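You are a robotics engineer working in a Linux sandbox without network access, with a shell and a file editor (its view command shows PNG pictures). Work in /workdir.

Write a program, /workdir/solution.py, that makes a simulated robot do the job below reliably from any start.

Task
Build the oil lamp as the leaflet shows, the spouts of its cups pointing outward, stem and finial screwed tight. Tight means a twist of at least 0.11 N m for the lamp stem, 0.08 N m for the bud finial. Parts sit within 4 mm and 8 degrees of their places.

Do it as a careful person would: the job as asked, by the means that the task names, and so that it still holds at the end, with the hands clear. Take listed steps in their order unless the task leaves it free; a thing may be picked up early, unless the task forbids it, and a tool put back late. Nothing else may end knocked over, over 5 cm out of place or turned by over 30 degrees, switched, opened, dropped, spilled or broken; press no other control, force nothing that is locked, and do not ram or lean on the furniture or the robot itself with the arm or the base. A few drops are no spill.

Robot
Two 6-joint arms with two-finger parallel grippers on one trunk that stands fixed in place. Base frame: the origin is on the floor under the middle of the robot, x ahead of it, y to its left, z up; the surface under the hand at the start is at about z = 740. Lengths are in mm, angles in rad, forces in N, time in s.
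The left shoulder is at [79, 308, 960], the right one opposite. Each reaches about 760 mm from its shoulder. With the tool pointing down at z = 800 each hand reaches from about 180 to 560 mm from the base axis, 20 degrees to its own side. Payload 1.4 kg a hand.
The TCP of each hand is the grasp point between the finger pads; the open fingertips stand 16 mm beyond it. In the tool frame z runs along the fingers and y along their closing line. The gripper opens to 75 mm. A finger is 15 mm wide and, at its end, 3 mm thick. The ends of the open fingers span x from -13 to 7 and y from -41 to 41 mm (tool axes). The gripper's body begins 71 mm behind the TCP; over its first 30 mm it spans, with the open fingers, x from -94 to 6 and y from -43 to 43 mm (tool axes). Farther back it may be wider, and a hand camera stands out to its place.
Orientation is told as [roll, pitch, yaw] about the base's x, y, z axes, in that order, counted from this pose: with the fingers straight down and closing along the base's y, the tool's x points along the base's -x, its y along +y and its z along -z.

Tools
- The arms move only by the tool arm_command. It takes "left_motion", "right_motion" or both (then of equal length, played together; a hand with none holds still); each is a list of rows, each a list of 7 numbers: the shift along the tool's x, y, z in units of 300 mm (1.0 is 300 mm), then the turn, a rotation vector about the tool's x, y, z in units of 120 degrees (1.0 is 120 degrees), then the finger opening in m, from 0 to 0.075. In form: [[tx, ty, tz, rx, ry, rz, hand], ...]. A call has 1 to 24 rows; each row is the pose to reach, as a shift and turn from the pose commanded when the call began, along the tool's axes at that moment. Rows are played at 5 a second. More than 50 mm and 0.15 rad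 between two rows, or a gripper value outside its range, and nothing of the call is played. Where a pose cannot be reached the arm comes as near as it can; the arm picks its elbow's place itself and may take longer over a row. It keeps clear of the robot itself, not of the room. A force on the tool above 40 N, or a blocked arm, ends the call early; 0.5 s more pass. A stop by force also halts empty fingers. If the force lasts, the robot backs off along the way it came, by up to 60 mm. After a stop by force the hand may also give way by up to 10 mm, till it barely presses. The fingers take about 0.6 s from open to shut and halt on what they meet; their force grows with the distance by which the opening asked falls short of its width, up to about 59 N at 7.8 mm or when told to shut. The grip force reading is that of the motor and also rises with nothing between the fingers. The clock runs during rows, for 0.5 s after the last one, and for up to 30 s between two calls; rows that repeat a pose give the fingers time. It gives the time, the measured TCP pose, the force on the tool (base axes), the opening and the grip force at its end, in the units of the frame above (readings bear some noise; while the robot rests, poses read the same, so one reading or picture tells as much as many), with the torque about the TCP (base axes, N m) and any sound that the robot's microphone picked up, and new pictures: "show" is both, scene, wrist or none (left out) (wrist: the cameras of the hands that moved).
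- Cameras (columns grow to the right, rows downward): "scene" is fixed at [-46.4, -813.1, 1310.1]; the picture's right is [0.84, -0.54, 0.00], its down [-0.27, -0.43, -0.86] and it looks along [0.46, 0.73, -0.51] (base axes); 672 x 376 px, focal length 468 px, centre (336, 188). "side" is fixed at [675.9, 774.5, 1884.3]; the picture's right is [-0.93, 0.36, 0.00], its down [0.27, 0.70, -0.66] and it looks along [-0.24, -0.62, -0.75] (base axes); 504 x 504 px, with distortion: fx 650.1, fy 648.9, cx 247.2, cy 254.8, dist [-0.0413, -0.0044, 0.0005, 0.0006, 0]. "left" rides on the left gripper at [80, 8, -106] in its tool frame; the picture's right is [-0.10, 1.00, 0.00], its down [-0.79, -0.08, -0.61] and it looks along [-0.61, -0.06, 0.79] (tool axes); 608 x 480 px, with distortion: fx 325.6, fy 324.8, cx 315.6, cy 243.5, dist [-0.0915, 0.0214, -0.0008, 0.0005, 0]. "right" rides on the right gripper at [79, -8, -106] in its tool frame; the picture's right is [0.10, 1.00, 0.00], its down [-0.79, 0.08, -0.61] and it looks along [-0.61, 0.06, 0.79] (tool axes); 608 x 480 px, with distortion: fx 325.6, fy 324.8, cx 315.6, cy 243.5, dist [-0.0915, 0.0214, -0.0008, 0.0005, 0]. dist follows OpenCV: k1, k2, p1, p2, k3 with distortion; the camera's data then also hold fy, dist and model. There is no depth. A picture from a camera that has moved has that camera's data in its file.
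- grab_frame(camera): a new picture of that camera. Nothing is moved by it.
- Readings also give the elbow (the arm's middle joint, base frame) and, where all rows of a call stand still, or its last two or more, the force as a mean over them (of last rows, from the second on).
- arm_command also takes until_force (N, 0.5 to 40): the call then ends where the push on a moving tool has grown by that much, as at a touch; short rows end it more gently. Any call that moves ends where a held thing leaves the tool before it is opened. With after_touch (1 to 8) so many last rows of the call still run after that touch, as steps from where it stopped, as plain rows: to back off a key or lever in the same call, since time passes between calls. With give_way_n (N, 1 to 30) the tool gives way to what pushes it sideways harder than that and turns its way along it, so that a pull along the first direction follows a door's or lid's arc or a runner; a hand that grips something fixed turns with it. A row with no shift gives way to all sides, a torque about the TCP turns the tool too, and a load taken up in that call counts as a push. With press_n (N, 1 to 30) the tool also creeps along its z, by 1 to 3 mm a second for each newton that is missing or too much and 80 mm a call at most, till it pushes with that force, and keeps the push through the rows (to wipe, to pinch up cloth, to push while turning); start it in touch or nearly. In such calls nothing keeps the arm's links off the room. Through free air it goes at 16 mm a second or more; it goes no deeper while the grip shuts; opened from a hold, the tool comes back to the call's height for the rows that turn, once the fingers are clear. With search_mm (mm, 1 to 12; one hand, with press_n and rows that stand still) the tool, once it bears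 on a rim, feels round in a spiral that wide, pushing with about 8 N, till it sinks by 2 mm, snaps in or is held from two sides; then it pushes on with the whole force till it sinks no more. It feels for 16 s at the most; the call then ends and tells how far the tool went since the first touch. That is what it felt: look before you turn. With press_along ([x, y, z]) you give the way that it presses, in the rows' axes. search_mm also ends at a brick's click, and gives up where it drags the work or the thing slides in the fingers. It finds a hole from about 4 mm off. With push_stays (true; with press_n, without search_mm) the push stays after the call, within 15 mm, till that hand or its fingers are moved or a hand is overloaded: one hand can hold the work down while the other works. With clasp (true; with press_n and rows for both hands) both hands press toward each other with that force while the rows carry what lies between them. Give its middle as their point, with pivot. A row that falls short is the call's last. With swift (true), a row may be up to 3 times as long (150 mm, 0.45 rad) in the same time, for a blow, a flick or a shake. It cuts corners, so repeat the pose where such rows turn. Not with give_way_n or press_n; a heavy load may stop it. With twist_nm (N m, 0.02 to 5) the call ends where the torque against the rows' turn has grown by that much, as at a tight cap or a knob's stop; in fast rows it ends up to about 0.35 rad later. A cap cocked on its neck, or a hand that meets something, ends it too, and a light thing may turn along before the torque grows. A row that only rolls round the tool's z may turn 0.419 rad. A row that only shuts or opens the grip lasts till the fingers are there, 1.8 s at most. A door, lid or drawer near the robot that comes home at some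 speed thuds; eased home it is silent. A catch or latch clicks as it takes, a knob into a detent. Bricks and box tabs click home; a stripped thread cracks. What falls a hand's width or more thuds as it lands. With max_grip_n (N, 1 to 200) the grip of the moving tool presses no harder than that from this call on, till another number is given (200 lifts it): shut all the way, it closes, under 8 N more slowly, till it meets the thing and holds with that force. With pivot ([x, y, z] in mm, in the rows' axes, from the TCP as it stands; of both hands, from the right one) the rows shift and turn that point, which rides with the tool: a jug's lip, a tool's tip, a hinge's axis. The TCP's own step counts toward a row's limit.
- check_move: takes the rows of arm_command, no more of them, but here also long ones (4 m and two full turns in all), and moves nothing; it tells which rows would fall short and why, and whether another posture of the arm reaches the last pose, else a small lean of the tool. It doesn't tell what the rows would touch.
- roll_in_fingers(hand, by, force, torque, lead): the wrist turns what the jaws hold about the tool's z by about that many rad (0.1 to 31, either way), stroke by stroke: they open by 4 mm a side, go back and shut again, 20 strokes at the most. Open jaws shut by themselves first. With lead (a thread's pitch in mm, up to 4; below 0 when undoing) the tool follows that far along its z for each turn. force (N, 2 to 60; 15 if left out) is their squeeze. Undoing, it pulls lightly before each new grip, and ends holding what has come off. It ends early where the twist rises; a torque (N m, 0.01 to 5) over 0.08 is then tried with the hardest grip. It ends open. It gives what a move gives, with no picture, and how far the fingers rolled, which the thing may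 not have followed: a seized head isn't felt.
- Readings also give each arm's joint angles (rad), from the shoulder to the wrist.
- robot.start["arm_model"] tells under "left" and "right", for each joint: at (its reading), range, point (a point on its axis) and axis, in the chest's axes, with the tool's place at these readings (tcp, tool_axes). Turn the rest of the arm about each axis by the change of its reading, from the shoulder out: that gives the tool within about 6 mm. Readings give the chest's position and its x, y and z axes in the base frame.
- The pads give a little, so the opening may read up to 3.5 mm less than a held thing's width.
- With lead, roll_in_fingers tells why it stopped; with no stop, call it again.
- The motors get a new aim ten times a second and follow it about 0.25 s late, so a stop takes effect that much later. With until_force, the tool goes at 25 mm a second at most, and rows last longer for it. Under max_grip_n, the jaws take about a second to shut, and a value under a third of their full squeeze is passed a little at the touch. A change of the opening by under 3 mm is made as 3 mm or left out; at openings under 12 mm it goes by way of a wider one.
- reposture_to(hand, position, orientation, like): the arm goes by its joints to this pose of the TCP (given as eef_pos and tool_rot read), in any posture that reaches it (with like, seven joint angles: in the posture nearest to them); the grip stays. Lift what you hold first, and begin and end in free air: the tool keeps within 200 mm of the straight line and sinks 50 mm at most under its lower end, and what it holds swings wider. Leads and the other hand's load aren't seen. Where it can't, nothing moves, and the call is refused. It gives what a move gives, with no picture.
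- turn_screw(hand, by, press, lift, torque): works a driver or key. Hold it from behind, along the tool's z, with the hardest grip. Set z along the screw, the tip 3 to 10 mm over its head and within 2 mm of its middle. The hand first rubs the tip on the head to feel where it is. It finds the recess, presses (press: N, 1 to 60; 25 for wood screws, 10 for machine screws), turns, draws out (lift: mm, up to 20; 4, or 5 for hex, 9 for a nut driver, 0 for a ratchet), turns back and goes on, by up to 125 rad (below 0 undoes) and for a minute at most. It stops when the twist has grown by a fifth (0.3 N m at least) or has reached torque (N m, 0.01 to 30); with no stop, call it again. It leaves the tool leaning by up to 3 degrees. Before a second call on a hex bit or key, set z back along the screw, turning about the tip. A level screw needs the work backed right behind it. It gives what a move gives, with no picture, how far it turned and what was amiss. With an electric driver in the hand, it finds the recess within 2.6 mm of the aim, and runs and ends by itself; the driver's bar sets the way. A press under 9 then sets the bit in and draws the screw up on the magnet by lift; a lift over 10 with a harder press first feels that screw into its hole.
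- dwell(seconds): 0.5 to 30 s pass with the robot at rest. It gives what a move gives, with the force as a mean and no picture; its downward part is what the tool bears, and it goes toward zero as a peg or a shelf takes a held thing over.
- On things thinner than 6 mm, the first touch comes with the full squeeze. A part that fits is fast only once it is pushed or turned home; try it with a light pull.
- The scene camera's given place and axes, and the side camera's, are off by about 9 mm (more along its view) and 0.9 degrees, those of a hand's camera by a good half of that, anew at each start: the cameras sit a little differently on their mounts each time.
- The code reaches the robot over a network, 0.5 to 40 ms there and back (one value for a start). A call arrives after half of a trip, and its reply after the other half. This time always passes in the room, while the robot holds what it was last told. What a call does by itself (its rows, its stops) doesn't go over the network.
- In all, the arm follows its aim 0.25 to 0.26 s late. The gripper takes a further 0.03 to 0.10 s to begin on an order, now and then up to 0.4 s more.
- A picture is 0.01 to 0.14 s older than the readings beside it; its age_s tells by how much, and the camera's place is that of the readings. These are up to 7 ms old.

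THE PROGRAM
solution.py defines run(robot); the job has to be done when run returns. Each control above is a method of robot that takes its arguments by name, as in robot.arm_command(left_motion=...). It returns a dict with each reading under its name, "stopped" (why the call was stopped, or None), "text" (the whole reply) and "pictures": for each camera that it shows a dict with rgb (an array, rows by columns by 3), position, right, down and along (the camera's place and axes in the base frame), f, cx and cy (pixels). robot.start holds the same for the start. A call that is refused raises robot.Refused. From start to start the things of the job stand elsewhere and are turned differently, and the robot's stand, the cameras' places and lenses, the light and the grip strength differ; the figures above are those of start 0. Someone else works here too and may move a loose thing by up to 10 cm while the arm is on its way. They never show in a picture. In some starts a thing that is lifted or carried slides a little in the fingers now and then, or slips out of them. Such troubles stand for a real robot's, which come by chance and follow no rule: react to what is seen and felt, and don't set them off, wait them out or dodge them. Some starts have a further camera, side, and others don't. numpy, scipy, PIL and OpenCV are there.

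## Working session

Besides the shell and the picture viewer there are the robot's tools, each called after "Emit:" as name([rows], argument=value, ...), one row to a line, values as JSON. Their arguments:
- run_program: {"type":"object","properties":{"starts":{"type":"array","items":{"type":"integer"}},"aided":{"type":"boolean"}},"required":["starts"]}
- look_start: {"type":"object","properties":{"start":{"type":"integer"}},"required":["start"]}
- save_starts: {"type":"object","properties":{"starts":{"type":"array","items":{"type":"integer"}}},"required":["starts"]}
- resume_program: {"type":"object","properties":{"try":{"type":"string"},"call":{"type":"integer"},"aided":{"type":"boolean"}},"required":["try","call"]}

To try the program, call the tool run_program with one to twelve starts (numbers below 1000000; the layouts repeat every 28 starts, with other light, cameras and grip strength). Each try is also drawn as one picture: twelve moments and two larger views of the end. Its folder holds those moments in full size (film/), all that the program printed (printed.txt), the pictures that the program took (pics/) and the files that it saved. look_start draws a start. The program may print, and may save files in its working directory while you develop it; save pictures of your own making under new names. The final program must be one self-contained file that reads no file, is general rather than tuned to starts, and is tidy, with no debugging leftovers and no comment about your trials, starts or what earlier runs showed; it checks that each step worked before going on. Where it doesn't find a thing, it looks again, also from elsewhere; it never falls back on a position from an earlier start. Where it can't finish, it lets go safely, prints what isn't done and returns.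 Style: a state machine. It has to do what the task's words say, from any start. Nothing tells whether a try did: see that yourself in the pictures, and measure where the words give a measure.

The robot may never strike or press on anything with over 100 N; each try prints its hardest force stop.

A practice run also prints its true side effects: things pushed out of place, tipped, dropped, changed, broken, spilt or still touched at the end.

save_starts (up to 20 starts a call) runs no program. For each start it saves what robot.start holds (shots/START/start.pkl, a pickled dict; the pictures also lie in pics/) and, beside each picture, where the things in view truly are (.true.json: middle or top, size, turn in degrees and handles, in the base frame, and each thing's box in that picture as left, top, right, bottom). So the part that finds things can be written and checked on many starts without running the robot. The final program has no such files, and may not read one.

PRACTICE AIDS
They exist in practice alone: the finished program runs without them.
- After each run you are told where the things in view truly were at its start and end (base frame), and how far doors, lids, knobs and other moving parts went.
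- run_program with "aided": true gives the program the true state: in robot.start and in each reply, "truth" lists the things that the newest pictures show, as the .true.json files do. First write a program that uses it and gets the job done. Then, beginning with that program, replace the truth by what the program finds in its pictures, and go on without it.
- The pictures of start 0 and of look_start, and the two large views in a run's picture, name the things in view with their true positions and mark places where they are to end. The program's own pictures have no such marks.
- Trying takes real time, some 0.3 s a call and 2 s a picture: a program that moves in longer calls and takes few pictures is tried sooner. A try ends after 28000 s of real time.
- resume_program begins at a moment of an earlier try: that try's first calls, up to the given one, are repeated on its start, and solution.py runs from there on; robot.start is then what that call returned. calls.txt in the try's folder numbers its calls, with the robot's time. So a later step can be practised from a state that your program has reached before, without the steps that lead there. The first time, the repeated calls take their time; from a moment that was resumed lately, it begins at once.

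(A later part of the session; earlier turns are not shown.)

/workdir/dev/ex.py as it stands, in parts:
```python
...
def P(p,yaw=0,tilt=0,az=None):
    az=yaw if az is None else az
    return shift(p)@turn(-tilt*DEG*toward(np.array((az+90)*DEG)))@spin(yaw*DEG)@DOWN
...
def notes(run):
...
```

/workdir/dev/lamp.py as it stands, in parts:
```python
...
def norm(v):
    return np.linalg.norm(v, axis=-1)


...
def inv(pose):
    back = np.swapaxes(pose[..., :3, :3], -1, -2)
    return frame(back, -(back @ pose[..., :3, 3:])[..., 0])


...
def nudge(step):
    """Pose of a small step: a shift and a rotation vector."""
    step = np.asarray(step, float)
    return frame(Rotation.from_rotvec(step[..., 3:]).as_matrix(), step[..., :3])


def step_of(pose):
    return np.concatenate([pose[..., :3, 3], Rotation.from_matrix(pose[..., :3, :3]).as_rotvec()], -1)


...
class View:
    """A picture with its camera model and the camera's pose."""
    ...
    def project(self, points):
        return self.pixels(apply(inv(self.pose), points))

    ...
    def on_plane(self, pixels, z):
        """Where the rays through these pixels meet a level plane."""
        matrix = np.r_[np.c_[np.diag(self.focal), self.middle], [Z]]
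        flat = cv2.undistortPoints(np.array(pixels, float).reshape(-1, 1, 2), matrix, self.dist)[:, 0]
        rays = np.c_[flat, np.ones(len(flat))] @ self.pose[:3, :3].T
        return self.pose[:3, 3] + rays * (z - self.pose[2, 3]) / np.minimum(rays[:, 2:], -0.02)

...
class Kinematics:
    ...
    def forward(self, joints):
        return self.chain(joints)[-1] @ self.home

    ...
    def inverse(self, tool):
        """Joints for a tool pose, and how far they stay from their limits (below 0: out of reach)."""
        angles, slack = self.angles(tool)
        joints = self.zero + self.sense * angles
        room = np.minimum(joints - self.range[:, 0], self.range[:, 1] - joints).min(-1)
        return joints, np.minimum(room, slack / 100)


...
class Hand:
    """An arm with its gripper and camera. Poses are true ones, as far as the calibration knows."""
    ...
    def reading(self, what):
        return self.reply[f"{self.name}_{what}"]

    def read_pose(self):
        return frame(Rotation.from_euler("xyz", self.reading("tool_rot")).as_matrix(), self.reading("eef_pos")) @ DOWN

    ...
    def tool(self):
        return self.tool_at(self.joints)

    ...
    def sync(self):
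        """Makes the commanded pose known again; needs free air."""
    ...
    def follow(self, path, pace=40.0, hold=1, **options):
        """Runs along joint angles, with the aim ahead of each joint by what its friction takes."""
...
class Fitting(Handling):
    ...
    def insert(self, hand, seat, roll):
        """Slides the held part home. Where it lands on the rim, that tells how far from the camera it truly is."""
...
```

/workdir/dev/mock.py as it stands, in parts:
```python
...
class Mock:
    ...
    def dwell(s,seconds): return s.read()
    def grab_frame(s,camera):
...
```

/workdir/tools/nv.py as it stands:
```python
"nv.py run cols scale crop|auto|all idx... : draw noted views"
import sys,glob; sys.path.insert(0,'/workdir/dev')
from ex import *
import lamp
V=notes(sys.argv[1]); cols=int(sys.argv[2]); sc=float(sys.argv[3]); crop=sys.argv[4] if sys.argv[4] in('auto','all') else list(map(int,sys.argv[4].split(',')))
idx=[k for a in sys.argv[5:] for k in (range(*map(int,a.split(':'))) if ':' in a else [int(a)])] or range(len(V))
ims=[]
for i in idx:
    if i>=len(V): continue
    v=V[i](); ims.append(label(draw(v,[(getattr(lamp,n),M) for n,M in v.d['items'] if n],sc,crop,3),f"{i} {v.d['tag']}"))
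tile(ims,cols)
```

```bash
cd /workdir/dev; python - <<'E'
from ex import *
np.set_printoptions(precision=3,suppress=True,linewidth=200)
import glob
def load(fn):
    f=open(fn,'rb'); M=[]
    while True:
        try: M.append(pickle.load(f))
        except EOFError: return M
class R: start=pickle.load(open('/workdir/shots/15/start.pkl','rb'))
H={n:Hand(R,n) for n in('left','right')}
rows=[]
for run in sorted(glob.glob('../runs/037*')):
    M=load(run+'/moves.pkl'); N=load(run+'/notes.pkl'); got=np.array([m[3] for m in M]); seen=set()
    for i,d in enumerate(N):
        if d['tag'] in('examine','explored','base','lamp?','refind','held') and d['joints'].tobytes() not in seen:
            seen.add(d['joints'].tobytes())
            e=abs(got-d['joints']).max(1); k=e.argmin(); m=M[k]; K=H[m[0]].kinematics
            s=step_of(inv(K.forward(got[k]))@K.forward(d['joints']))
            rows.append((run[-2:],i,d['tag'],norm(s[:3]),norm(s[3:])/DEG,m[4],len(m[2]),s,d['joints']))
rows.sort(key=lambda r:-r[3])
print(len(rows),np.percentile([r[3] for r in rows],[10,50,75,90,95,99]),np.percentile([r[4] for r in rows],[10,50,75,90,95,99]))
for r in rows[:40]: print(r[0],r[1],r[2],round(r[3],2),round(r[4],2),'hold',r[5],r[6],r[7],r[8])
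for r in rows:
    if r[0]=='43' and r[1] in (290,303,316,329,339,352,365): print(r)
print(H['left'].kinematics.zero,H['left'].kinematics.sense)
E
```

```text
737 [0.263 0.719 1.169 1.778 2.054 3.014] [0.046 0.095 0.129 0.178 0.217 0.552]
75 200 explored 75.52 8.51 hold 1 11 [-11.261 -72.1   -19.459   0.131   0.003   0.07 ] [-0.768 -0.445  2.483  0.703  1.536  0.108]
75 237 explored 61.11 20.29 hold 1 11 [ -7.222 -58.997 -14.22    0.113  -0.061   0.33 ] [-0.76  -0.513  2.553  0.651  1.531  0.38 ]
75 198 explored 46.89 4.93 hold 1 10 [ 0.816 46.863 -1.248 -0.065 -0.025  0.051] [-0.171 -0.502  2.587  0.606  1.58  -0.237]
43 302 explored 12.11 2.08 hold 1 8 [-8.981 -3.26  -7.443  0.018 -0.03  -0.008] [ 0.1    1.085  0.586  0.978  1.594 -0.365]
75 36 explored 11.92 8.13 hold 1 11 [ 6.978  9.669 -0.151 -0.027  0.008 -0.139] [-0.388 -0.433  2.535  0.596  1.537  0.247]
43 351 explored 8.68 1.42 hold 1 8 [-6.591 -2.535 -5.044  0.006 -0.023  0.007] [ 0.099  1.091  0.549  0.988  1.591 -0.358]
75 234 explored 3.96 0.32 hold 1 12 [-0.778 -0.048  3.885 -0.005 -0.002  0.001] [-0.004  0.707  1.152  1.136  1.568 -1.207]
75 256 explored 3.14 0.57 hold 1 10 [ 2.777  0.573 -1.341 -0.002  0.006  0.007] [-0.354  0.673  1.305  0.733  1.584 -1.213]
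75 190 explored 2.8 0.48 hold 1 8 [ 0.496  1.231 -2.462 -0.002 -0.005 -0.006] [-0.004  0.69   1.172  1.132  1.564 -1.212]
35 266 examine 2.65 0.82 hold 2 19 [-2.541 -0.452 -0.612 -0.01   0.008  0.006] [-0.464  0.989  1.43   1.156  0.879  1.017]
28 183 held 2.63 0.11 hold 2 18 [-0.112 -2.464 -0.901  0.001 -0.001  0.   ] [ 0.873  0.638  1.329  1.175  1.58  -0.911]
43 3 base 2.57 0.13 hold 1 21 [ 2.515  0.506  0.012  0.002 -0.    -0.001] [ 0.8    0.181  2.027  0.237  1.621 -1.29 ]
43 328 explored 2.56 0.13 hold 1 13 [ 2.275  0.685  0.946 -0.002  0.001 -0.001] [ 0.129  0.938  0.9    0.816  1.603 -1.116]
43 4 base 2.55 0.11 hold 1 6 [ 2.345  0.964 -0.227 -0.002 -0.    -0.   ] [ 0.778  0.683  1.039  1.129  1.598 -1.643]
43 315 explored 2.41 0.33 hold 1 8 [ 1.648 -1.738  0.262  0.001  0.003  0.005] [ 0.097  1.096  0.565  0.992  1.593 -0.362]
28 276 held 2.35 0.12 hold 2 6 [ 1.458 -1.838 -0.089 -0.001  0.001 -0.001] [ 1.117  0.974  1.054  1.056  1.392 -1.215]
75 152 held 2.34 0.23 hold 1 26 [ 2.189  0.046 -0.822 -0.003 -0.002 -0.   ] [-0.84   0.438  2.088  0.711  2.169  1.72 ]
43 364 explored 2.32 0.52 hold 1 8 [-1.086 -1.982 -0.508  0.001 -0.007  0.005] [ 0.097  1.094  0.564  0.986  1.59  -0.362]
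28 275 refind 2.3 0.08 hold 2 3 [ 1.048 -2.011 -0.375 -0.001 -0.    -0.   ] [ 1.106  0.995  1.058  1.034  1.386 -1.232]
54 6 base 2.29 0.03 hold 1 17 [-2.104 -0.87  -0.247  0.    -0.    -0.   ] [ 0.672  0.479  1.459  0.668  1.61  -1.674]
28 274 examine 2.28 0.07 hold 2 29 [ 1.106 -1.98  -0.261 -0.001 -0.    -0.   ] [ 1.108  0.975  1.012  1.129  1.384 -1.242]
75 39 explored 2.24 0.19 hold 1 14 [ 2.24  -0.1   -0.028 -0.001 -0.003 -0.001] [-1.374  0.021  2.227  0.473  1.537  1.105]
28 211 examine 2.24 0.07 hold 2 25 [ 1.196 -1.894 -0.015 -0.001  0.    -0.001] [ 0.451  0.064  2.433  0.709  1.405 -1.9  ]
75 153 examine 2.2 0.2 hold 2 6 [ 1.929  0.154 -1.045  0.    -0.003  0.   ] [-0.749  0.45   2.028  0.825  2.185  1.821]
28 213 held 2.18 0.08 hold 2 5 [ 1.204 -1.816 -0.067 -0.001 -0.     0.001] [ 0.456  0.084  2.451  0.64   1.381 -1.77 ]
75 220 explored 2.17 0.09 hold 1 9 [ 2.159  0.116 -0.2    0.    -0.002 -0.   ] [-1.187  0.611  1.418  0.678  1.544  1.132]
75 252 explored 2.16 0.14 hold 1 6 [ 2.161 -0.017  0.027 -0.    -0.002  0.001] [-1.19   0.608  1.433  0.666  1.545  1.131]
75 204 explored 2.15 0.13 hold 1 7 [ 2.14  -0.133  0.127 -0.001 -0.002 -0.   ] [-1.262  0.302  1.873  0.53   1.542  1.118]
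75 159 examine 2.12 0.19 hold 2 6 [ 1.65  -1.319  0.214 -0.002 -0.002  0.001] [ 0.397  1.037  0.95   1.177  1.571 -1.716]
75 157 held 2.12 0.22 hold 2 5 [ 2.111  0.049 -0.176 -0.002 -0.003  0.   ] [-1.173  0.38   2.12   0.631  1.577  1.425]
31 167 refind 2.1 0.16 hold 2 3 [ 2.094  0.03   0.188  0.003 -0.     0.   ] [ 0.46   0.438  2.038  0.67   1.505 -1.598]
28 31 explored 2.1 0.05 hold 1 16 [ 1.425 -1.48   0.416 -0.     0.001  0.   ] [ 1.169 -0.119  2.392  0.439  1.609 -1.095]
28 253 held 2.09 0.08 hold 1 26 [ 0.368 -2.053 -0.12  -0.001 -0.001 -0.001] [ 1.091  0.992  1.051  0.82   1.23  -0.703]
43 224 examine 2.09 0.01 hold 2 24 [ 0.151  2.034 -0.449 -0.    -0.     0.   ] [-0.819  0.7    1.994  0.908  1.072  0.759]
75 238 explored 2.09 0.25 hold 1 18 [-0.374  1.796  0.996 -0.     0.004 -0.002] [-0.2    0.921  0.89   0.914  1.581 -1.221]
75 158 held 2.08 0.27 hold 1 44 [ 1.251 -1.657 -0.039 -0.003 -0.004  0.   ] [ 0.392  1.061  0.984  1.114  1.569 -1.717]
28 212 refind 2.06 0.11 hold 2 3 [ 1.089 -1.743  0.011 -0.002  0.    -0.   ] [ 0.443  0.138  2.478  0.575  1.385 -1.798]
75 94 held 2.05 0.2 hold 2 5 [ 1.992  0.163 -0.473 -0.    -0.004 -0.   ] [-0.907  0.155  2.349  0.519  1.817  1.122]
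75 222 explored 2.04 0.09 hold 1 16 [ 1.852  0.86   0.053 -0.001 -0.001 -0.001] [-1.237  0.344  1.802  0.565  1.553  0.365]
75 155 examine 2.02 0.14 hold 2 8 [ 2.007 -0.226 -0.065 -0.    -0.002 -0.   ] [-1.169  0.342  2.102  0.678  1.57   1.428]
('43', 303, 'examine', np.float64(1.5627184823911393), np.float64(0.09592304390740859), 2, 4, array([1.528, 0.025, 0.326, 0.   , 0.001, 0.001]), array([-0.063,  1.028,  1.003,  0.615,  1.235, -0.371]))
('43', 339, 'examine', np.float64(1.150587901616272), np.float64(0.04693927006854931), 2, 20, array([ 0.342,  0.951,  0.549,  0.   , -0.   ,  0.001]), array([0.168, 1.137, 0.778, 0.832, 1.987, 0.548]))
('43', 352, 'examine', np.float64(0.9188688765475448), np.float64(0.09654317607740844), 2, 9, array([-0.171,  0.792,  0.433,  0.002, -0.   , -0.   ]), array([0.177, 1.145, 0.829, 0.754, 2.019, 0.579]))
('43', 316, 'examine', np.float64(0.846640435633712), np.float64(0.10731874851721526), 2, 5, array([ 0.658,  0.007,  0.533,  0.001, -0.001, -0.   ]), array([0.074, 0.947, 1.161, 0.471, 1.658, 0.116]))
('43', 365, 'examine', np.float64(0.6167142169654113), np.float64(0.12378397331893116), 2, 5, array([ 0.512, -0.095,  0.33 ,  0.001, -0.002,  0.001]), array([0.073, 0.93 , 1.204, 0.42 , 1.655, 0.11 ]))
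('43', 290, 'examine', np.float64(0.5549250665921267), np.float64(0.04489927848830914), 2, 25, array([ 0.476,  0.042,  0.282, -0.   , -0.   , -0.001]), array([0.068, 0.936, 1.179, 0.476, 1.65 , 0.125]))
('43', 329, 'examine', np.float64(0.48301492906679633), np.float64(0.05045619931935458), 2, 10, array([ 0.241, -0.418,  0.022, -0.   , -0.001, -0.001]), array([-0.017,  1.052,  0.956,  0.693,  1.368, -0.18 ]))
[-0.     1.571  0.24  -0.24   1.571 -0.   ] [-1. -1.  1.  1.  1. -1.]
```

```bash
cd /workdir; python - <<'E'
import json,glob,os
calls={int(l.split()[0]):l.strip() for l in open('runs/037_start43/calls.txt') if l[0].isdigit()}
for f in sorted(glob.glob('runs/037_start43/pics/*.json')):
    n=int(os.path.basename(f).split('_')[0])
    if n>715:
        d=json.load(open(f)); print(n,d['position'],d['along'],d['age_s'],'|',calls.get(n-2),'|',calls.get(n-1),'|',calls.get(n))
E
```

```text
719 [183.0, 152.6, 953.0] [0.8274, -0.2894, -0.4812] 0.088 | 717 1027.3 s grab_frame | 718 1030.5 s arm_command | 719 1030.5 s grab_frame
725 [182.0, 150.8, 950.0] [0.8261, -0.2922, -0.4819] 0.076 | 723 1036.9 s grab_frame | 724 1038.2 s arm_command | 725 1039.6 s arm_command
728 [181.9, 151.1, 950.0] [0.8264, -0.2915, -0.4816] 0.098 | 726 1040.9 s arm_command | 727 1042.1 s arm_command | 728 1044.0 s arm_command
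734 [181.9, 151.9, 949.9] [0.8276, -0.2891, -0.4812] 0.096 | 732 1051.5 s grab_frame | 733 1058.5 s arm_command | 734 1058.5 s grab_frame
737 [180.9, 150.4, 937.0] [0.8335, -0.2782, -0.4775] 0.09 | 735 1064.5 s arm_command | 736 1064.6 s grab_frame | 737 1068.5 s arm_command
741 [165.6, 153.4, 965.4] [0.8326, -0.2949, -0.4688] 0.072 | 739 1075.7 s arm_command | 740 1075.7 s grab_frame | 741 1077.9 s arm_command
745 [498.4, -268.4, 862.1] [0.9361, -0.0149, -0.3513] 0.096 | 743 1081.0 s arm_command | 744 1081.0 s grab_frame | 745 1086.8 s arm_command
747 [263.2, -62.4, 996.3] [0.5567, 0.7216, -0.4115] 0.096 | 745 1086.8 s arm_command | 746 1086.8 s grab_frame | 747 1090.6 s arm_command
749 [315.8, -52.8, 1021.6] [0.2614, 0.7412, -0.6183] 0.083 | 747 1090.6 s arm_command | 748 1090.6 s grab_frame | 749 1097.5 s arm_command
751 [530.8, -240.4, 943.3] [0.886, -0.185, -0.4253] 0.072 | 749 1097.5 s arm_command | 750 1097.5 s grab_frame | 751 1099.8 s arm_command
753 [531.4, -306.3, 948.4] [0.8293, 0.3394, -0.4439] 0.075 | 751 1099.8 s arm_command | 752 1099.8 s grab_frame | 753 1102.0 s arm_command
755 [522.4, -359.1, 858.0] [0.8226, 0.471, -0.3186] 0.084 | 753 1102.0 s arm_command | 754 1102.1 s grab_frame | 755 1108.1 s arm_command
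757 [227.6, -110.4, 985.4] [0.6108, 0.766, -0.2002] 0.101 | 755 1108.1 s arm_command | None | None
759 [312.9, -54.2, 1020.3] [0.2652, 0.7417, -0.6161] 0.074 | None | None | None
761 [524.4, -243.2, 948.9] [0.8801, -0.1831, -0.4381] 0.092 | None | None | None
763 [531.4, -307.5, 948.7] [0.8292, 0.3355, -0.4471] 0.092 | None | None | None
765 [502.6, -267.0, 861.2] [0.9404, -0.0096, -0.3399] 0.072 | None | None | None
767 [224.3, -107.7, 985.1] [0.613, 0.7642, -0.2006] 0.084 | None | None | None
770 [312.8, -51.7, 1018.5] [0.2515, 0.748, -0.6143] 0.093 | None | None | None
772 [532.7, -236.6, 956.3] [0.9017, -0.1753, -0.3952] 0.1 | None | None | None
774 [576.5, -349.7, 972.2] [0.4915, 0.616, -0.6155] 0.078 | None | None | None
776 [508.5, -325.3, 865.1] [0.8534, 0.3098, -0.4192] 0.078 | None | None | None
778 [517.8, -322.5, 842.9] [0.8562, 0.3253, -0.4015] 0.092 | None | None | None
785 [225.6, -111.6, 987.0] [0.6113, 0.7673, -0.194] 0.098 | None | None | None
787 [314.5, -53.8, 1020.5] [0.2638, 0.7436, -0.6144] 0.088 | None | None | None
789 [517.4, -195.2, 862.7] [0.8292, -0.4305, -0.3566] 0.099 | None | None | None
791 [225.7, -112.5, 980.6] [0.6079, 0.764, -0.2164] 0.098 | None | None | None
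793 [312.0, -52.6, 1021.0] [0.2632, 0.7457, -0.6121] 0.072 | None | None | None
796 [525.9, -235.7, 944.3] [0.8771, -0.1792, -0.4455] 0.076 | None | None | None
798 [534.2, -305.2, 954.0] [0.8402, 0.3388, -0.4234] 0.069 | None | None | None
800 [520.9, -189.5, 843.7] [0.8276, -0.4585, -0.3237] 0.079 | None | None | None
802 [226.2, -110.4, 980.8] [0.6068, 0.7648, -0.2165] 0.078 | None | None | None
804 [313.6, -52.2, 1020.6] [0.2604, 0.7449, -0.6143] 0.087 | None | None | None
806 [525.1, -236.8, 944.4] [0.881, -0.1768, -0.4389] 0.1 | None | None | None
808 [532.8, -307.0, 949.4] [0.8328, 0.3389, -0.4378] 0.1 | None | None | None
810 [502.5, -268.0, 858.0] [0.9485, -0.0043, -0.3167] 0.093 | None | None | None
```

```bash
cd /workdir/dev; python - <<'E'
from ex import *
np.set_printoptions(precision=3,suppress=True,linewidth=200)
class R: start=pickle.load(open('/workdir/shots/15/start.pkl','rb'))
h=Hand(R,'right'); V=notes('037_start43'); a=V[290](); mount=inv(a.tool)@a.pose
# hand-picked points of 290: board corner, table corner, leaflet foot, dish rim left, right, boss hole
pa=np.array([[245,143],[184,303],[493,284],[254,166],[410,175],[330,197],[553,291],[607,170]],float)
z=np.array([749,740,740,754,754,765,740,749])
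W=np.array([a.on_plane(p[None],zz)[0] for p,zz in zip(pa,z)]); print(W)
for i,pb in((316,[[228,95],[178,279],[488,261],[239,119],[406,127],[320,153]]),(365,[[226,88],[176,272],[487,255],[241,118],[410,126],[323,151]])):
    b=V[i](); pb=np.array(pb,float); P0=b.pose.copy()
    def r(x): b.pose=P0@nudge(x); return (b.project(W[:6])-pb).ravel()
    s=least_squares(r,np.zeros(6)); T=P0@nudge(s.x)@inv(mount)
    print(i,s.fun.round(1),'tool',T[:3,3]-b.tool[:3,3],step_of(T@inv(b.tool))[3:]/DEG,'joints',(h.kinematics.inverse(T)[0]-h.kinematics.inverse(b.tool)[0]))
E
```

```text
[[ 606.582 -316.381  749.   ]
 [1044.075 -500.669  740.   ]
 [ 822.18   -68.69   740.   ]
 [ 618.75  -312.612  754.   ]
 [ 616.364 -229.002  754.   ]
 [ 626.896 -270.525  765.   ]
 [ 833.868   14.897  740.   ]
 [ 602.745 -124.97   749.   ]]
316 [ 0.9 -2.2 -0.9  0.8  1.8 -1.7  0.1  0.1 -1.3  2.8 -0.3  0. ] tool [10.977  5.461 13.796] [ 0.431 -2.044  0.144] joints [ 0.007 -0.001 -0.044  0.009 -0.002  0.006]
365 [ 2.6  0.8 -1.4  0.5  2.1 -1.3 -1.9 -2.2 -0.6  1.7 -0.9  0.1] tool [11.979  4.319 12.695] [ 0.627 -2.516  0.563] joints [ 0.003 -0.004 -0.03  -0.011 -0.01  -0.002]
```

```bash
cd /workdir; cat tmp/devsol.py; cat > solution.py <<'E'
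import sys,time,pickle
sys.path.insert(0,'/workdir/dev')
from lamp import *
np.set_printoptions(precision=3,suppress=True,linewidth=200)
def run(robot):
    f=open('out.txt','w'); P=lambda *a: print(*a,file=f,flush=True)
    h=Hand(robot,'right'); h.sync()
    A=np.array([0.097,1.0,0.546,1.003,1.592,-0.361]); B=np.array([0.074,0.80,1.18,0.472,1.657,0.12]); C=np.array([0.6,0.3,1.9,0.9,1.4,1.5]); D=C+[0,0.1,-0.15,0.1,0,0]
    first=True
    for q,hold in ((A,1),(B,2),(A,1),(B,1),(C,1),(D,2),(C,1),(B,1)):
        t0=h.reply['time']; h.follow(q[None],hold=hold)
        P('move',h.reply['time']-t0,'aim',h.aim,'got',h.joints,np.array(h.reading('joint angles')))
        for k in range(7):
            r=robot.grab_frame(camera='right')
            if first: P(list(r.keys()),r['text']); first=False
            p=r['pictures']['right']; v=View(p)
            P('  ',r.get('time'),p.get('age_s'),h.kinematics.inverse(v.given@inv(h.given_mount))[0],r.get('right_joint angles'),r.get('right_eef_pos'),(v.given@inv(h.given_mount))[:3,3])
            time.sleep(0.12)
        h.reply=robot.dwell(seconds=0.5); P('  dwell',h.reply['time'],h.joints,np.array(h.reading('joint angles')),h.reading('eef_pos'))
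E
```

```text
import sys,traceback; sys.path.insert(0,'/workdir/dev')
from ex import *
def run(robot):
    sys.stdout=open('out.txt','w',buffering=1); t0=time.time(); b=None
    try: b=Builder(robot); b.run()
    except Exception: print(traceback.format_exc())
    print('REAL',time.time()-t0)
    if robot.start.get('truth') is not None: verdict(robot)
```

Emit:
run_program(starts=[43], aided=true)

```text
start 43: the program ran to its end; ended at 35 s after 73 calls; force stops 0; side effects: none; picture: runs/038_start43/film.png
truly, at the start (base frame, mm): lamp arm middle [504.0, 384.0, 780.0], turned 0.0 degrees; oil cup middle [305.0, -346.0, 753.0], turned -146.0 degrees; lamp arm middle [504.0, 342.0, 780.0], turned 0.0 degrees; oil cup middle [434.0, -322.0, 762.0], turned -81.0 degrees; lamp arm middle [504.0, 300.0, 780.0], turned 0.0 degrees; oil cup middle [469.0, -188.0, 762.0], turned 127.0 degrees; lamp arm middle [504.0, 258.0, 780.0], turned 0.0 degrees; oil cup middle [601.0, -155.0, 762.0], turned 170.0 degrees; lamp arm middle [504.0, 216.0, 780.0], turned 0.0 degrees; oil cup middle [340.0, -24.0, 762.0], turned 92.0 degrees; locking collar middle [599.0, 38.0, 757.0], turned 73.0 degrees; top dish middle [636.0, -272.0, 758.0], turned -120.0 degrees; lamp stem middle [392.0, 248.0, 760.0], turned 73.0 degrees; bud finial middle [479.0, -101.0, 760.0], turned -37.0 degrees; red pill case middle [380.0, 675.0, 749.0], turned 90.0 degrees; brass paperweight middle [470.0, 675.0, 748.0], turned 100.0 degrees
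truly, at the end (base frame, mm): lamp arm middle [504.0, 384.0, 780.0], turned 0.0 degrees; oil cup middle [305.0, -346.0, 753.0], turned -146.0 degrees; lamp arm middle [504.0, 342.0, 780.0], turned 0.0 degrees; oil cup middle [434.0, -322.0, 762.0], turned -81.0 degrees; lamp arm middle [504.0, 300.0, 780.0], turned 0.0 degrees; oil cup middle [469.0, -188.0, 762.0], turned 127.0 degrees; lamp arm middle [504.0, 258.0, 780.0], turned 0.0 degrees; oil cup middle [601.0, -155.0, 762.0], turned 170.0 degrees; lamp arm middle [504.0, 216.0, 780.0], turned 0.0 degrees; oil cup middle [340.0, -24.0, 762.0], turned 92.0 degrees; locking collar middle [599.0, 38.0, 757.0], turned 73.0 degrees; top dish middle [636.0, -272.0, 758.0], turned -120.0 degrees; lamp stem middle [392.0, 248.0, 760.0], turned 73.0 degrees; bud finial middle [479.0, -101.0, 760.0], turned -37.0 degrees; red pill case middle [380.0, 675.0, 749.0], turned 90.0 degrees; brass paperweight middle [470.0, 675.0, 748.0], turned 100.0 degrees
```

```bash
cd /workdir; cp tmp/devsol.py solution.py; cut -c1-260 runs/038_start43/out.txt
```

```text
move 2.9000000000000004 aim [ 0.103  1.014  0.533  0.993  1.6   -0.352] got [ 0.096  1.016  0.489  1.002  1.586 -0.36 ] [ 0.096  1.019  0.     0.478  1.009  1.587 -0.36 ]
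['stopped', 'text', 'taken', 'truth', 'pictures'] taken
   None 0.092 [ 0.096  1.004  0.513  0.988  1.588 -0.36 ] None None [ 652.832 -261.546  957.619]
   None 0.073 [ 0.096  1.004  0.518  0.984  1.588 -0.36 ] None None [ 652.984 -261.361  956.176]
   None 0.077 [ 0.096  1.02   0.524  1.002  1.588 -0.36 ] None None [ 647.94  -261.786  943.373]
   None 0.081 [ 0.096  1.02   0.527  1.004  1.588 -0.36 ] None None [ 647.1   -261.827  941.976]
   None 0.085 [ 0.097  1.019  0.527  1.003  1.588 -0.36 ] None None [ 647.272 -261.722  942.447]
   None 0.089 [ 0.097  1.02   0.525  1.004  1.588 -0.36 ] None None [ 647.383 -261.723  942.471]
   None 0.093 [ 0.097  1.019  0.528  1.003  1.588 -0.36 ] None None [ 647.266 -261.724  942.332]
  dwell 6.0 [ 0.097  1.033  0.49   1.019  1.589 -0.359] [ 0.098  1.033  0.     0.489  1.021  1.588 -0.36 ] [649.0, -261.1, 945.6]
move 1.7000000000000002 aim [0.067 0.779 1.187 0.462 1.665 0.129] got [0.073 0.811 1.155 0.48  1.656 0.113] [0.073 0.813 0.    1.15  0.483 1.656 0.113]
   None 0.069 [0.074 0.813 1.157 0.477 1.658 0.114] None None [ 640.386 -266.864  889.736]
   None 0.073 [0.074 0.812 1.166 0.474 1.658 0.117] None None [ 638.708 -266.595  886.794]
   None 0.087 [0.074 0.812 1.166 0.473 1.658 0.118] None None [ 638.831 -266.588  886.988]
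   None 0.081 [0.074 0.812 1.167 0.473 1.658 0.119] None None [ 638.838 -266.629  886.917]
   None 0.085 [0.074 0.812 1.167 0.473 1.658 0.119] None None [ 638.72  -266.642  886.746]
   None 0.089 [0.074 0.812 1.167 0.472 1.658 0.119] None None [ 638.839 -266.653  886.924]
   None 0.093 [0.073 0.812 1.172 0.472 1.658 0.119] None None [ 637.698 -266.936  885.145]
  dwell 9.9 [0.073 0.811 1.173 0.474 1.656 0.118] [0.073 0.813 0.    1.168 0.478 1.656 0.119] [637.0, -267.0, 884.9]
move 1.799999999999999 aim [ 0.103  1.014  0.533  1.011  1.584 -0.37 ] got [ 0.096  0.996  0.542  0.998  1.592 -0.355] [ 0.096  0.997  0.     0.541  0.998  1.592 -0.356]
   None 0.079 [ 0.095  0.984  0.575  0.983  1.593 -0.357] None None [ 644.763 -263.697  948.067]
   None 0.084 [ 0.095  0.988  0.571  0.994  1.593 -0.36 ] None None [ 642.902 -263.864  945.945]
   None 0.088 [ 0.095  0.988  0.568  0.993  1.593 -0.361] None None [ 643.568 -263.808  947.078]
   None 0.092 [ 0.095  0.988  0.569  0.993  1.593 -0.361] None None [ 643.41  -263.884  946.765]
   None 0.096 [ 0.095  0.988  0.569  0.993  1.593 -0.361] None None [ 643.524 -263.873  946.806]
   None 0.1 [ 0.095  0.99   0.557  0.996  1.593 -0.361] None None [ 644.768 -263.816  949.563]
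   None 0.071 [ 0.095  0.99   0.557  0.996  1.593 -0.361] None None [ 644.768 -263.816  949.563]
  dwell 13.9 [ 0.096  0.998  0.538  1.007  1.592 -0.361] [ 0.096  1.     0.     0.532  1.011  1.592 -0.361] [645.1, -263.0, 950.3]
move 1.6999999999999993 aim [0.067 0.779 1.187 0.462 1.665 0.129] got [0.076 0.816 1.151 0.49  1.658 0.115] [0.075 0.817 0.    1.15  0.49  1.658 0.115]
   None 0.1 [0.076 0.815 1.156 0.485 1.66  0.116] None None [ 638.689 -265.625  887.507]
   None 0.071 [0.076 0.816 1.156 0.483 1.66  0.119] None None [ 638.928 -265.564  887.366]
   None 0.075 [0.076 0.816 1.156 0.483 1.66  0.12 ] None None [ 638.917 -265.553  887.224]
   None 0.089 [0.076 0.816 1.158 0.482 1.661 0.12 ] None None [ 638.584 -265.59   886.787]
   None 0.093 [0.077 0.816 1.164 0.482 1.661 0.121] None None [ 636.984 -265.517  884.391]
   None 0.097 [0.077 0.816 1.164 0.482 1.661 0.121] None None [ 636.988 -265.528  884.405]
   None 0.091 [0.077 0.816 1.164 0.482 1.661 0.121] None None [ 636.988 -265.528  884.405]
  dwell 17.8 [0.075 0.815 1.162 0.485 1.659 0.12 ] [0.075 0.817 0.    1.159 0.487 1.66  0.12 ] [637.0, -266.0, 885.3]
move 3.1999999999999993 aim [0.606 0.279 1.907 0.908 1.392 1.509] got [0.598 0.303 1.899 0.896 1.404 1.484] [0.597 0.304 0.    1.897 0.899 1.403 1.484]
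   None 0.083 [0.597 0.307 1.892 0.901 1.404 1.485] None None [300.894 -50.883 885.683]
   None 0.087 [0.597 0.307 1.892 0.901 1.404 1.488] None None [300.896 -50.771 885.759]
   None 0.081 [0.597 0.307 1.892 0.902 1.404 1.489] None None [300.919 -50.847 885.851]
   None 0.085 [0.597 0.307 1.892 0.902 1.404 1.489] None None [300.895 -50.868 885.847]
   None 0.089 [0.597 0.307 1.892 0.902 1.404 1.49 ] None None [300.884 -50.877 885.845]
   None 0.093 [0.597 0.307 1.892 0.902 1.404 1.49 ] None None [300.884 -50.877 885.845]
   None 0.097 [0.597 0.307 1.892 0.902 1.404 1.49 ] None None [300.884 -50.877 885.845]
  dwell 23.2 [0.598 0.303 1.899 0.897 1.403 1.491] [0.597 0.304 0.    1.897 0.899 1.403 1.491] [299.8, -51.1, 885.4]
move 1.1000000000000014 aim [0.606 0.414 1.737 1.008 1.392 1.509] got [0.597 0.403 1.746 0.999 1.404 1.492] [0.595 0.401 0.    1.747 1.    1.403 1.492]
   None 0.071 [0.595 0.406 1.741 1.001 1.403 1.491] None None [316.37  -40.892 888.986]
   None 0.085 [0.595 0.406 1.74  1.002 1.403 1.491] None None [316.329 -40.917 888.979]
   None 0.089 [0.595 0.406 1.74  1.002 1.403 1.491] None None [316.325 -40.917 888.977]
   None 0.083 [0.595 0.406 1.74  1.002 1.403 1.491] None None [316.331 -40.91  888.977]
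   None 0.087 [0.595 0.406 1.74  1.002 1.403 1.491] None None [316.335 -40.906 888.977]
   None 0.091 [0.595 0.406 1.74  1.002 1.403 1.491] None None [316.335 -40.906 888.977]
   None 0.095 [0.596 0.407 1.74  1.002 1.403 1.492] None None [316.334 -40.805 888.976]
  dwell 26.5 [0.597 0.402 1.746 0.999 1.404 1.492] [0.595 0.401 0.    1.745 1.    1.403 1.492] [315.2, -41.1, 888.9]
move 1.0 aim [0.606 0.279 1.907 0.89  1.392 1.509] got [0.596 0.305 1.896 0.901 1.401 1.494] [0.597 0.305 0.    1.895 0.901 1.401 1.496]
   None 0.088 [0.597 0.308 1.89  0.902 1.403 1.495] None None [301.349 -50.214 886.048]
   None 0.082 [0.597 0.309 1.889 0.9   1.402 1.495] None None [301.964 -49.719 886.076]
   None 0.086 [0.597 0.309 1.889 0.899 1.402 1.495] None None [302.018 -49.685 886.088]
   None 0.09 [0.597 0.309 1.889 0.899 1.402 1.495] None None [302.022 -49.681 886.088]
   None 0.094 [0.597 0.309 1.889 0.899 1.402 1.495] None None [302.022 -49.681 886.088]
   None 0.098 [0.597 0.309 1.889 0.899 1.402 1.495] None None [302.018 -49.677 886.085]
   None 0.069 [0.597 0.309 1.889 0.899 1.402 1.495] None None [302.018 -49.677 886.085]
  dwell 29.7 [0.598 0.304 1.896 0.895 1.403 1.497] [0.597 0.304 0.    1.895 0.897 1.401 1.496] [301.0, -50.1, 885.9]
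move 3.3000000000000007 aim [0.067 0.814 1.167 0.462 1.665 0.111] got [0.059 0.78  1.204 0.464 1.651 0.115] [0.059 0.78  0.    1.203 0.464 1.653 0.115]
   None 0.095 [0.06  0.78  1.207 0.46  1.654 0.115] None None [ 633.85  -274.652  891.321]
   None 0.099 [0.06  0.78  1.206 0.459 1.654 0.115] None None [ 634.184 -274.587  891.565]
   None 0.07 [0.06  0.78  1.206 0.459 1.654 0.115] None None [ 634.302 -274.45   891.836]
   None 0.074 [0.06  0.78  1.206 0.459 1.654 0.115] None None [ 634.199 -274.427  891.922]
   None 0.078 [0.06  0.78  1.206 0.459 1.654 0.115] None None [ 634.199 -274.428  891.922]
   None 0.082 [0.06  0.779 1.206 0.459 1.654 0.115] None None [ 634.202 -274.428  891.935]
   None 0.086 [0.06  0.779 1.206 0.459 1.654 0.115] None None [ 634.202 -274.428  891.935]
  dwell 35.3 [0.059 0.781 1.201 0.464 1.652 0.115] [0.059 0.782 0.    1.199 0.464 1.653 0.115] [634.6, -274.3, 892.6]
```

```bash
cd /workdir/dev; python - <<'E'
from ex import *
np.set_printoptions(precision=2,suppress=True,linewidth=200)
for s in range(0,28,2):
    class R: start=pickle.load(open(f'/workdir/shots/{s}/start.pkl','rb'))
    out=[]
    for n in('left','right'):
        h=Hand(R,n); q=np.array(h.reading('joint angles'))[[0,1,3,4,5,6]]
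        out+=[step_of(h.given_mount)[:3],h.given_mount[:3,3],step_of(inv(h.kinematics.forward(q))@h.read_pose())[:3]]
    print(s,*out[1:3],*out[4:])
print(R.start['arm_model']['right'])
E
```

```text
0 [  79.39    7.77 -105.27] [-0.07  0.04 -0.31] [  80.45   -6.95 -105.71] [0.09 0.34 0.01]
2 [  79.23    7.78 -105.4 ] [ 0.19  0.19 -0.03] [  78.43   -7.1  -105.62] [-0.16  0.19 -0.  ]
4 [  79.3     7.81 -105.18] [0.18 0.2  0.08] [  80.09   -6.4  -105.56] [0.12 0.04 0.23]
6 [  79.67    7.66 -105.88] [-0.02  0.17 -0.01] [  80.41   -7.93 -106.04] [0.23 0.09 0.26]
8 [  79.64    7.69 -105.47] [-0.12  0.05  0.01] [  79.87   -6.81 -106.15] [-0.16  0.   -0.21]
10 [  79.54    7.41 -105.49] [-0.04  0.21 -0.12] [  79.57   -8.94 -105.67] [-0.25  0.05 -0.15]
12 [  79.47    8.1  -105.24] [ 0.2  -0.54 -0.12] [  80.45   -6.83 -105.96] [-0.27  0.03 -0.08]
14 [  79.48    7.73 -105.69] [ 0.29 -0.15  0.37] [  79.29   -9.06 -105.8 ] [-0.03 -0.19  0.23]
16 [  79.34    7.56 -105.48] [-0.16 -0.03  0.14] [  78.83   -7.79 -105.59] [-0.54  0.06 -0.19]
18 [  79.09    7.89 -105.3 ] [ 0.2  -0.19 -0.07] [  79.96   -6.22 -105.68] [-0.19  0.24  0.34]
20 [  79.41    7.86 -105.52] [ 0.14 -0.23 -0.2 ] [  80.14   -8.88 -105.72] [ 0.11 -0.06 -0.46]
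22 [  79.71    7.69 -105.67] [ 0.12 -0.06 -0.21] [  80.43   -7.79 -105.77] [0.42 0.34 0.3 ]
24 [  79.3     7.82 -105.06] [ 0.61  0.52 -0.27] [  80.65   -7.22 -105.46] [-0.44  0.28 -0.43]
26 [  79.57    7.68 -105.34] [ 0.19  0.3  -0.17] [  78.36   -8.59 -105.68] [0.56 0.43 0.09]
{'at': [-0.46827, 0.11659, 0.0, 1.70955, 1.33413, 1.5804, -0.4585], 'range': [[-2.58309, 3.01942], [-1.53589, 2.05949], [0.0, 0.0], [0.03491, 3.05433], [-1.53589, 1.53589], [0.03491, 3.10669], [-2.05949, 2.05949]], 'point': [[60.0, -300.0, -40.9], [77.9, -309.0, 0.0], [77.9, -309.0, 0.0], [105.2, -322.9, 262.2], [330.3, -436.7, 258.4], [364.3, -453.9, 183.7], [328.3, -436.1, 149.1]], 'axis': [[0.0, 0.0, 1.0], [0.4513, 0.8924, 0.0], [0.0, 0.0, 0.0], [0.4513, 0.8924, 0.0], [0.4513, 0.8924, 0.0], [-0.8922, 0.4512, 0.0186], [-0.0209, -0.0002, -0.9998]], 'slides': [False, False, False, False, False, False, False], 'tcp': [281.6, -435.7, 19.1], 'tool_axes': [[-0.9997, 0.0095, 0.0209], [0.0095, 1.0, -0.0004], [-0.0209, -0.0002, -0.9998]]}
```

```bash
cd /workdir/dev; python - <<'E'
from ex import *
np.set_printoptions(precision=2,suppress=True,linewidth=200)
import glob
def load(fn):
    f=open(fn,'rb'); M=[]
    while True:
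        try: M.append(pickle.load(f))
        except EOFError: return M
class R: start=pickle.load(open('/workdir/shots/15/start.pkl','rb'))
H={n:Hand(R,n) for n in('left','right')}
for run in sorted(glob.glob('../runs/037*')):
    M=load(run+'/moves.pkl'); N=load(run+'/notes.pkl'); got=np.array([m[3] for m in M]); seen=set(); D={'left':[],'right':[]}
    for i,d in enumerate(N):
        if d['tag'] in('examine','explored','base','lamp?','refind','held') and d['joints'].tobytes() not in seen:
            seen.add(d['joints'].tobytes())
            e=abs(got-d['joints']).max(1); k=e.argmin(); m=M[k]; K=H[m[0]].kinematics
            A,B=K.forward(got[k]),K.forward(d['joints'])
            if e[k]<0.03: D[m[0]].append((np.c_[np.eye(3),A[:3,:3]],B[:3,3]-A[:3,3],step_of(inv(A)@B)[3:]))
    for n,L in D.items():
        if len(L)<8: continue
        J=np.concatenate([l[0] for l in L]); y=np.concatenate([l[1] for l in L])
        s=least_squares(lambda x:np.r_[J@x-y,0.05*x],np.zeros(6),loss='soft_l1',f_scale=0.3)
        print(run[-2:],n,len(L),s.x,'rms before',np.median(norm(y.reshape(-1,3))).round(2),'after',np.percentile(norm((J@s.x-y).reshape(-1,3)),[50,90]))
E
```

```text
28 left 27 [ 0.16 -0.1  -0.71  0.22  0.03 -0.94] rms before 0.46 after [0.26 0.44]
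28 right 91 [ 0.88  0.54 -0.33  0.93 -0.75 -0.5 ] rms before 1.08 after [0.25 0.42]
31 left 53 [-0.01  0.09 -0.74  0.18 -0.02 -0.62] rms before 0.46 after [0.22 0.37]
31 right 72 [ 0.85 -0.75 -0.32  0.79  0.51 -0.1 ] rms before 1.11 after [0.28 0.43]
35 left 81 [-0.12 -0.11 -0.66  0.1   0.28 -0.57] rms before 0.41 after [0.24 0.39]
35 right 42 [ 0.01 -0.97 -0.47 -0.09  0.87 -0.53] rms before 0.73 after [0.25 0.4 ]
43 left 61 [-0.   -0.16 -0.96 -0.03  0.   -1.06] rms before 0.33 after [0.23 0.38]
43 right 52 [ 1.15 -0.83 -0.43  1.05  0.79 -0.58] rms before 1.05 after [0.29 1.32]
54 left 49 [ 0.04  0.1  -0.89  0.04 -0.18 -0.75] rms before 0.38 after [0.23 0.36]
54 right 48 [-0.68  0.93 -0.31 -0.74 -0.87 -0.34] rms before 0.83 after [0.26 0.42]
75 left 8 [ 0.1  -0.34 -1.22 -0.08  0.2  -1.11] rms before 0.53 after [0.16 0.32]
75 right 145 [ 1.12  0.32 -0.47  0.95 -0.39 -0.39] rms before 1.06 after [0.3  0.48]
```

```bash
cd /workdir; grep -n -E "part#|examine|anew|plan |^[a-z_]*: |Not done|refind|grip " runs/037_start54/out.txt | awk -F: '$1>430' | cut -c1-200 | head -90; grep -n "part#" runs/037_start54/out.txt | head -20 | cut -c1-200
```

```text
437:57s grip 22.00
441:58s grip 22.40
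445:59s grip 22.20
449:60s grip 22.40
453:61s grip 22.20
457:62s grip 22.20
461:63s grip 22.20
468:65s plan cup [ 390.   -396.44  753.66] right True 0.00 0.06 0.00 0.00 0.00
470:65s examine#164 cup 0.53 [ 0.8  0.43 -4.32][-0.41 0.66 1.2 ]
471:67s anew#165 cup 0.52 [ 390.45 -395.86  749.78] 2.11
472:68s refind#166 cup 0.51 199 [ 0.28 1.27 -0.25][0.05 0.41 0.57]
474:68s grip 39.80
503:70s plan cup [ 618.61 -105.76  758.  ] right True 0.00 1.63 0.00 0.00 0.00
505:70s examine#181 cup 0.40 [-0.12 4.91 -3.95][ 0.4  0.68 -3.57]
506:72s anew#182 cup 0.41 [ 606.78 -108.06  767.14] 30.00
507:72s refind#183 cup 0.59 184 [-0.16 1.74 -0.13][ 0.01 0.27 -0.2 ]
509:72s grip 40.80
568:75s plan cup [ 662.95 -361.23  753.16] right False 0.00 3.13 inf 0.00 0.13
570:75s examine#202 cup 0.15 [-1.95 -0.03 -1.91][-3.29 4.27 1.74]
571:77s anew#203 finial 0.22 [ 640.63 -364.59  761.94] 99.11
572:pick: the cup is not where it was
582:80s part#208 cup 0.47 [ 662.63 -364.92  751.06] 56.88 -62.48 945.96
590:81s part#216 cup 0.53 [ 398.77 -210.8   761.75] 0.40 118.65 1175.98
594:81s plan cup [ 398.77 -210.8   761.75] right True 0.00 0.18 0.00 0.00 0.00
596:81s examine#218 cup 0.66 [ 6.8  2.93 -1.61][ 0.5 -0.65 2.54]
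597:82s refind#219 cup 0.60 215 [ 0.59 0.12 -1.08][0.2 0.  0.28]
599:82s grip 41.00
622:85s plan cup [ 662.63 -364.92  751.06] right False 0.00 3.00 0.68 0.00 0.00
624:85s examine#232 cup 0.23 [-2.11 -2.34 -2.06][-5.12 -1.22 2.46]
625:87s anew#233 finial 0.21 [ 654.53 -368.46  757.05] 89.31
626:pick: the cup is not where it was
638:91s part#239 cup 0.45 [ 663.44 -362.85  748.87] 57.45 61.35 953.63
642:93s plan cup [ 682.25 -201.29  754.8 ] right False 0.00 3.50 1.73 0.00 0.24
644:94s examine#241 cup 0.53 [-4.96 4.45 -5.27][ -1.8  2.71 152.86]
645:95s anew#242 cup 0.21 [ 675.48 -195.8   756.82] 29.96
646:95s replan [10.49 2.33 21.88][-143.93 -36.01  36.96] 0.03 inf
649:97s plan cup [ 663.44 -362.85  748.87] right False 0.00 4.00 1.73 0.00 0.02
651:97s examine#243 cup 0.23 [ 0.3  2.93 -1.6 ][-0.95 1.17 0.87]
652:99s anew#244 finial 0.20 [ 655.3  -370.97  756.35] 90.10
653:pick: the cup is not where it was
665:103s part#250 cup 0.45 [ 664.14 -362.74  749.43] 57.83 61.32 961.06
669:105s plan cup [ 664.14 -362.74  749.43] right False 0.00 4.26 2.80 0.00 0.24
671:105s examine#252 cup 0.25 [-0.89 -0.24 -1.99][-7.42 5.87 5.38]
672:106s anew#253 finial 0.32 [ 627.21 -379.86  763.36] 78.48
673:pick: the cup is not where it was
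685:111s part#259 cup 0.46 [ 663.03 -362.65  749.56] 57.31 61.14 946.34
689:113s plan cup [ 663.03 -362.65  749.56] right False 0.00 4.31 2.71 0.00 0.40
691:113s examine#261 cup 0.25 [ 1.63 9.77 -1.26][11.14 -8.56 -9.08]
692:115s anew#262 cup 0.25 [ 640.2  -353.31  760.23] 27.01
693:pick: the cup is not where it was
705:119s part#268 cup 0.44 [ 662.81 -362.4   750.49] 56.97 60.84 954.59
709:121s plan cup [ 662.81 -362.4   750.49] right False 0.00 4.48 2.70 0.00 0.19
711:121s examine#270 cup 0.32 [ 2.89 1.21 -0.5 ][ 2.13 -5.94 -2.9 ]
712:123s anew#271 finial 0.23 [ 638.52 -364.65  763.65] 80.65
713:pick: the cup is not where it was
725:127s part#277 cup 0.42 [ 663.11 -367.74  748.87] 58.89 -63.28 952.41
729:129s plan cup [ 681.9  -190.37  744.6 ] right False 0.00 4.64 2.93 0.00 0.01
731:129s examine#279 cup 0.50 [-0.64 -0.51 1.65][ -0.25 -0.57 -16.25]
732:130s anew#280 cup 0.42 [ 664.45 -198.21  755.99] 27.91
733:130s replan [-1.53 1.65 0.45][16.08 -0.42 -2.38] 1.64 inf
736:132s plan cup [ 683.67 -192.01  744.79] right False 0.00 4.00 2.93 0.00 0.01
738:132s examine#281 cup 0.52 [-1.01 -2.77 0.47][ -0.52  -0.22 -120.58]
739:134s anew#282 cup 0.43 [ 671.15 -202.8   755.16] 24.70
740:134s replan [ 1.8  5.25 14.5 ][119.08  0.94 -18.95] 1.00 inf
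743:136s plan cup [ 683.19 -200.68  746.59] right False 0.00 4.34 2.93 0.00 0.00
745:136s examine#283 cup 0.55 [-0.05 0.02 -0.46][-0.27 -0.3 -2.73]
746:136s refind#284 cup 0.13 119 [-1.3 -1.94 2.26][ 0.02 0.09 -0.05]
747:pick: the cup is not where it was
749:Not done: 2 x cup not fitted; 1 x dish not fitted; 1 x finial not fitted
31:17s part#19 cup 0.69 [356.15  38.22 762.95] 0.25 -179.67 1127.43
32:17s part#20 collar 0.66 [456.34 175.89 755.49] 0.09 179.63 1425.50
33:18s part#21 cup 0.09 [350.45 165.41 762.95] 62.65 160.02 336.52
37:18s part#24 dish 0.66 [ 493.95 -166.09  766.54] 1.06 179.92 4855.77
38:18s part#25 finial 0.47 [ 479.7  -268.95  760.71] 89.57 80.36 588.00
45:20s part#30 cup 0.51 [ 682.25 -201.29  754.8 ] 61.16 -95.78 1139.01
46:20s part#31 cup 0.59 [ 618.61 -105.76  758.  ] 0.65 18.50 1243.07
49:21s part#33 cup 0.65 [ 390.   -396.44  753.66] 0.84 19.71 1493.39
52:22s part#35 arm 0.19 [ 471.64 -141.95  756.25] 77.91 11.64 521.62
53:22s part#36 finial 0.52 [ 474.52 -257.46  756.31] 90.08 -84.04 288.22
56:23s part#38 stem 0.55 [365.6  173.67 759.71] 92.02 151.47 1210.14
59:24s part#40 cup 0.48 [ 662.95 -361.23  753.16] 74.19 83.11 1110.06
582:80s part#208 cup 0.47 [ 662.63 -364.92  751.06] 56.88 -62.48 945.96
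590:81s part#216 cup 0.53 [ 398.77 -210.8   761.75] 0.40 118.65 1175.98
638:91s part#239 cup 0.45 [ 663.44 -362.85  748.87] 57.45 61.35 953.63
665:103s part#250 cup 0.45 [ 664.14 -362.74  749.43] 57.83 61.32 961.06
685:111s part#259 cup 0.46 [ 663.03 -362.65  749.56] 57.31 61.14 946.34
705:119s part#268 cup 0.44 [ 662.81 -362.4   750.49] 56.97 60.84 954.59
725:127s part#277 cup 0.42 [ 663.11 -367.74  748.87] 58.89 -63.28 952.41
```

```bash
cd /workdir; python tools/nv.py 037_start54 4 3 all 30 40 208 239 202 232 241 243 279 281 283 284 181 182 183 262; cp tmp/a.png tmp/b.png;  python tools/nv.py 037_start54 3 1 0,0,608,400 40 208 202 30 241 284
```

```text
(no output)
```

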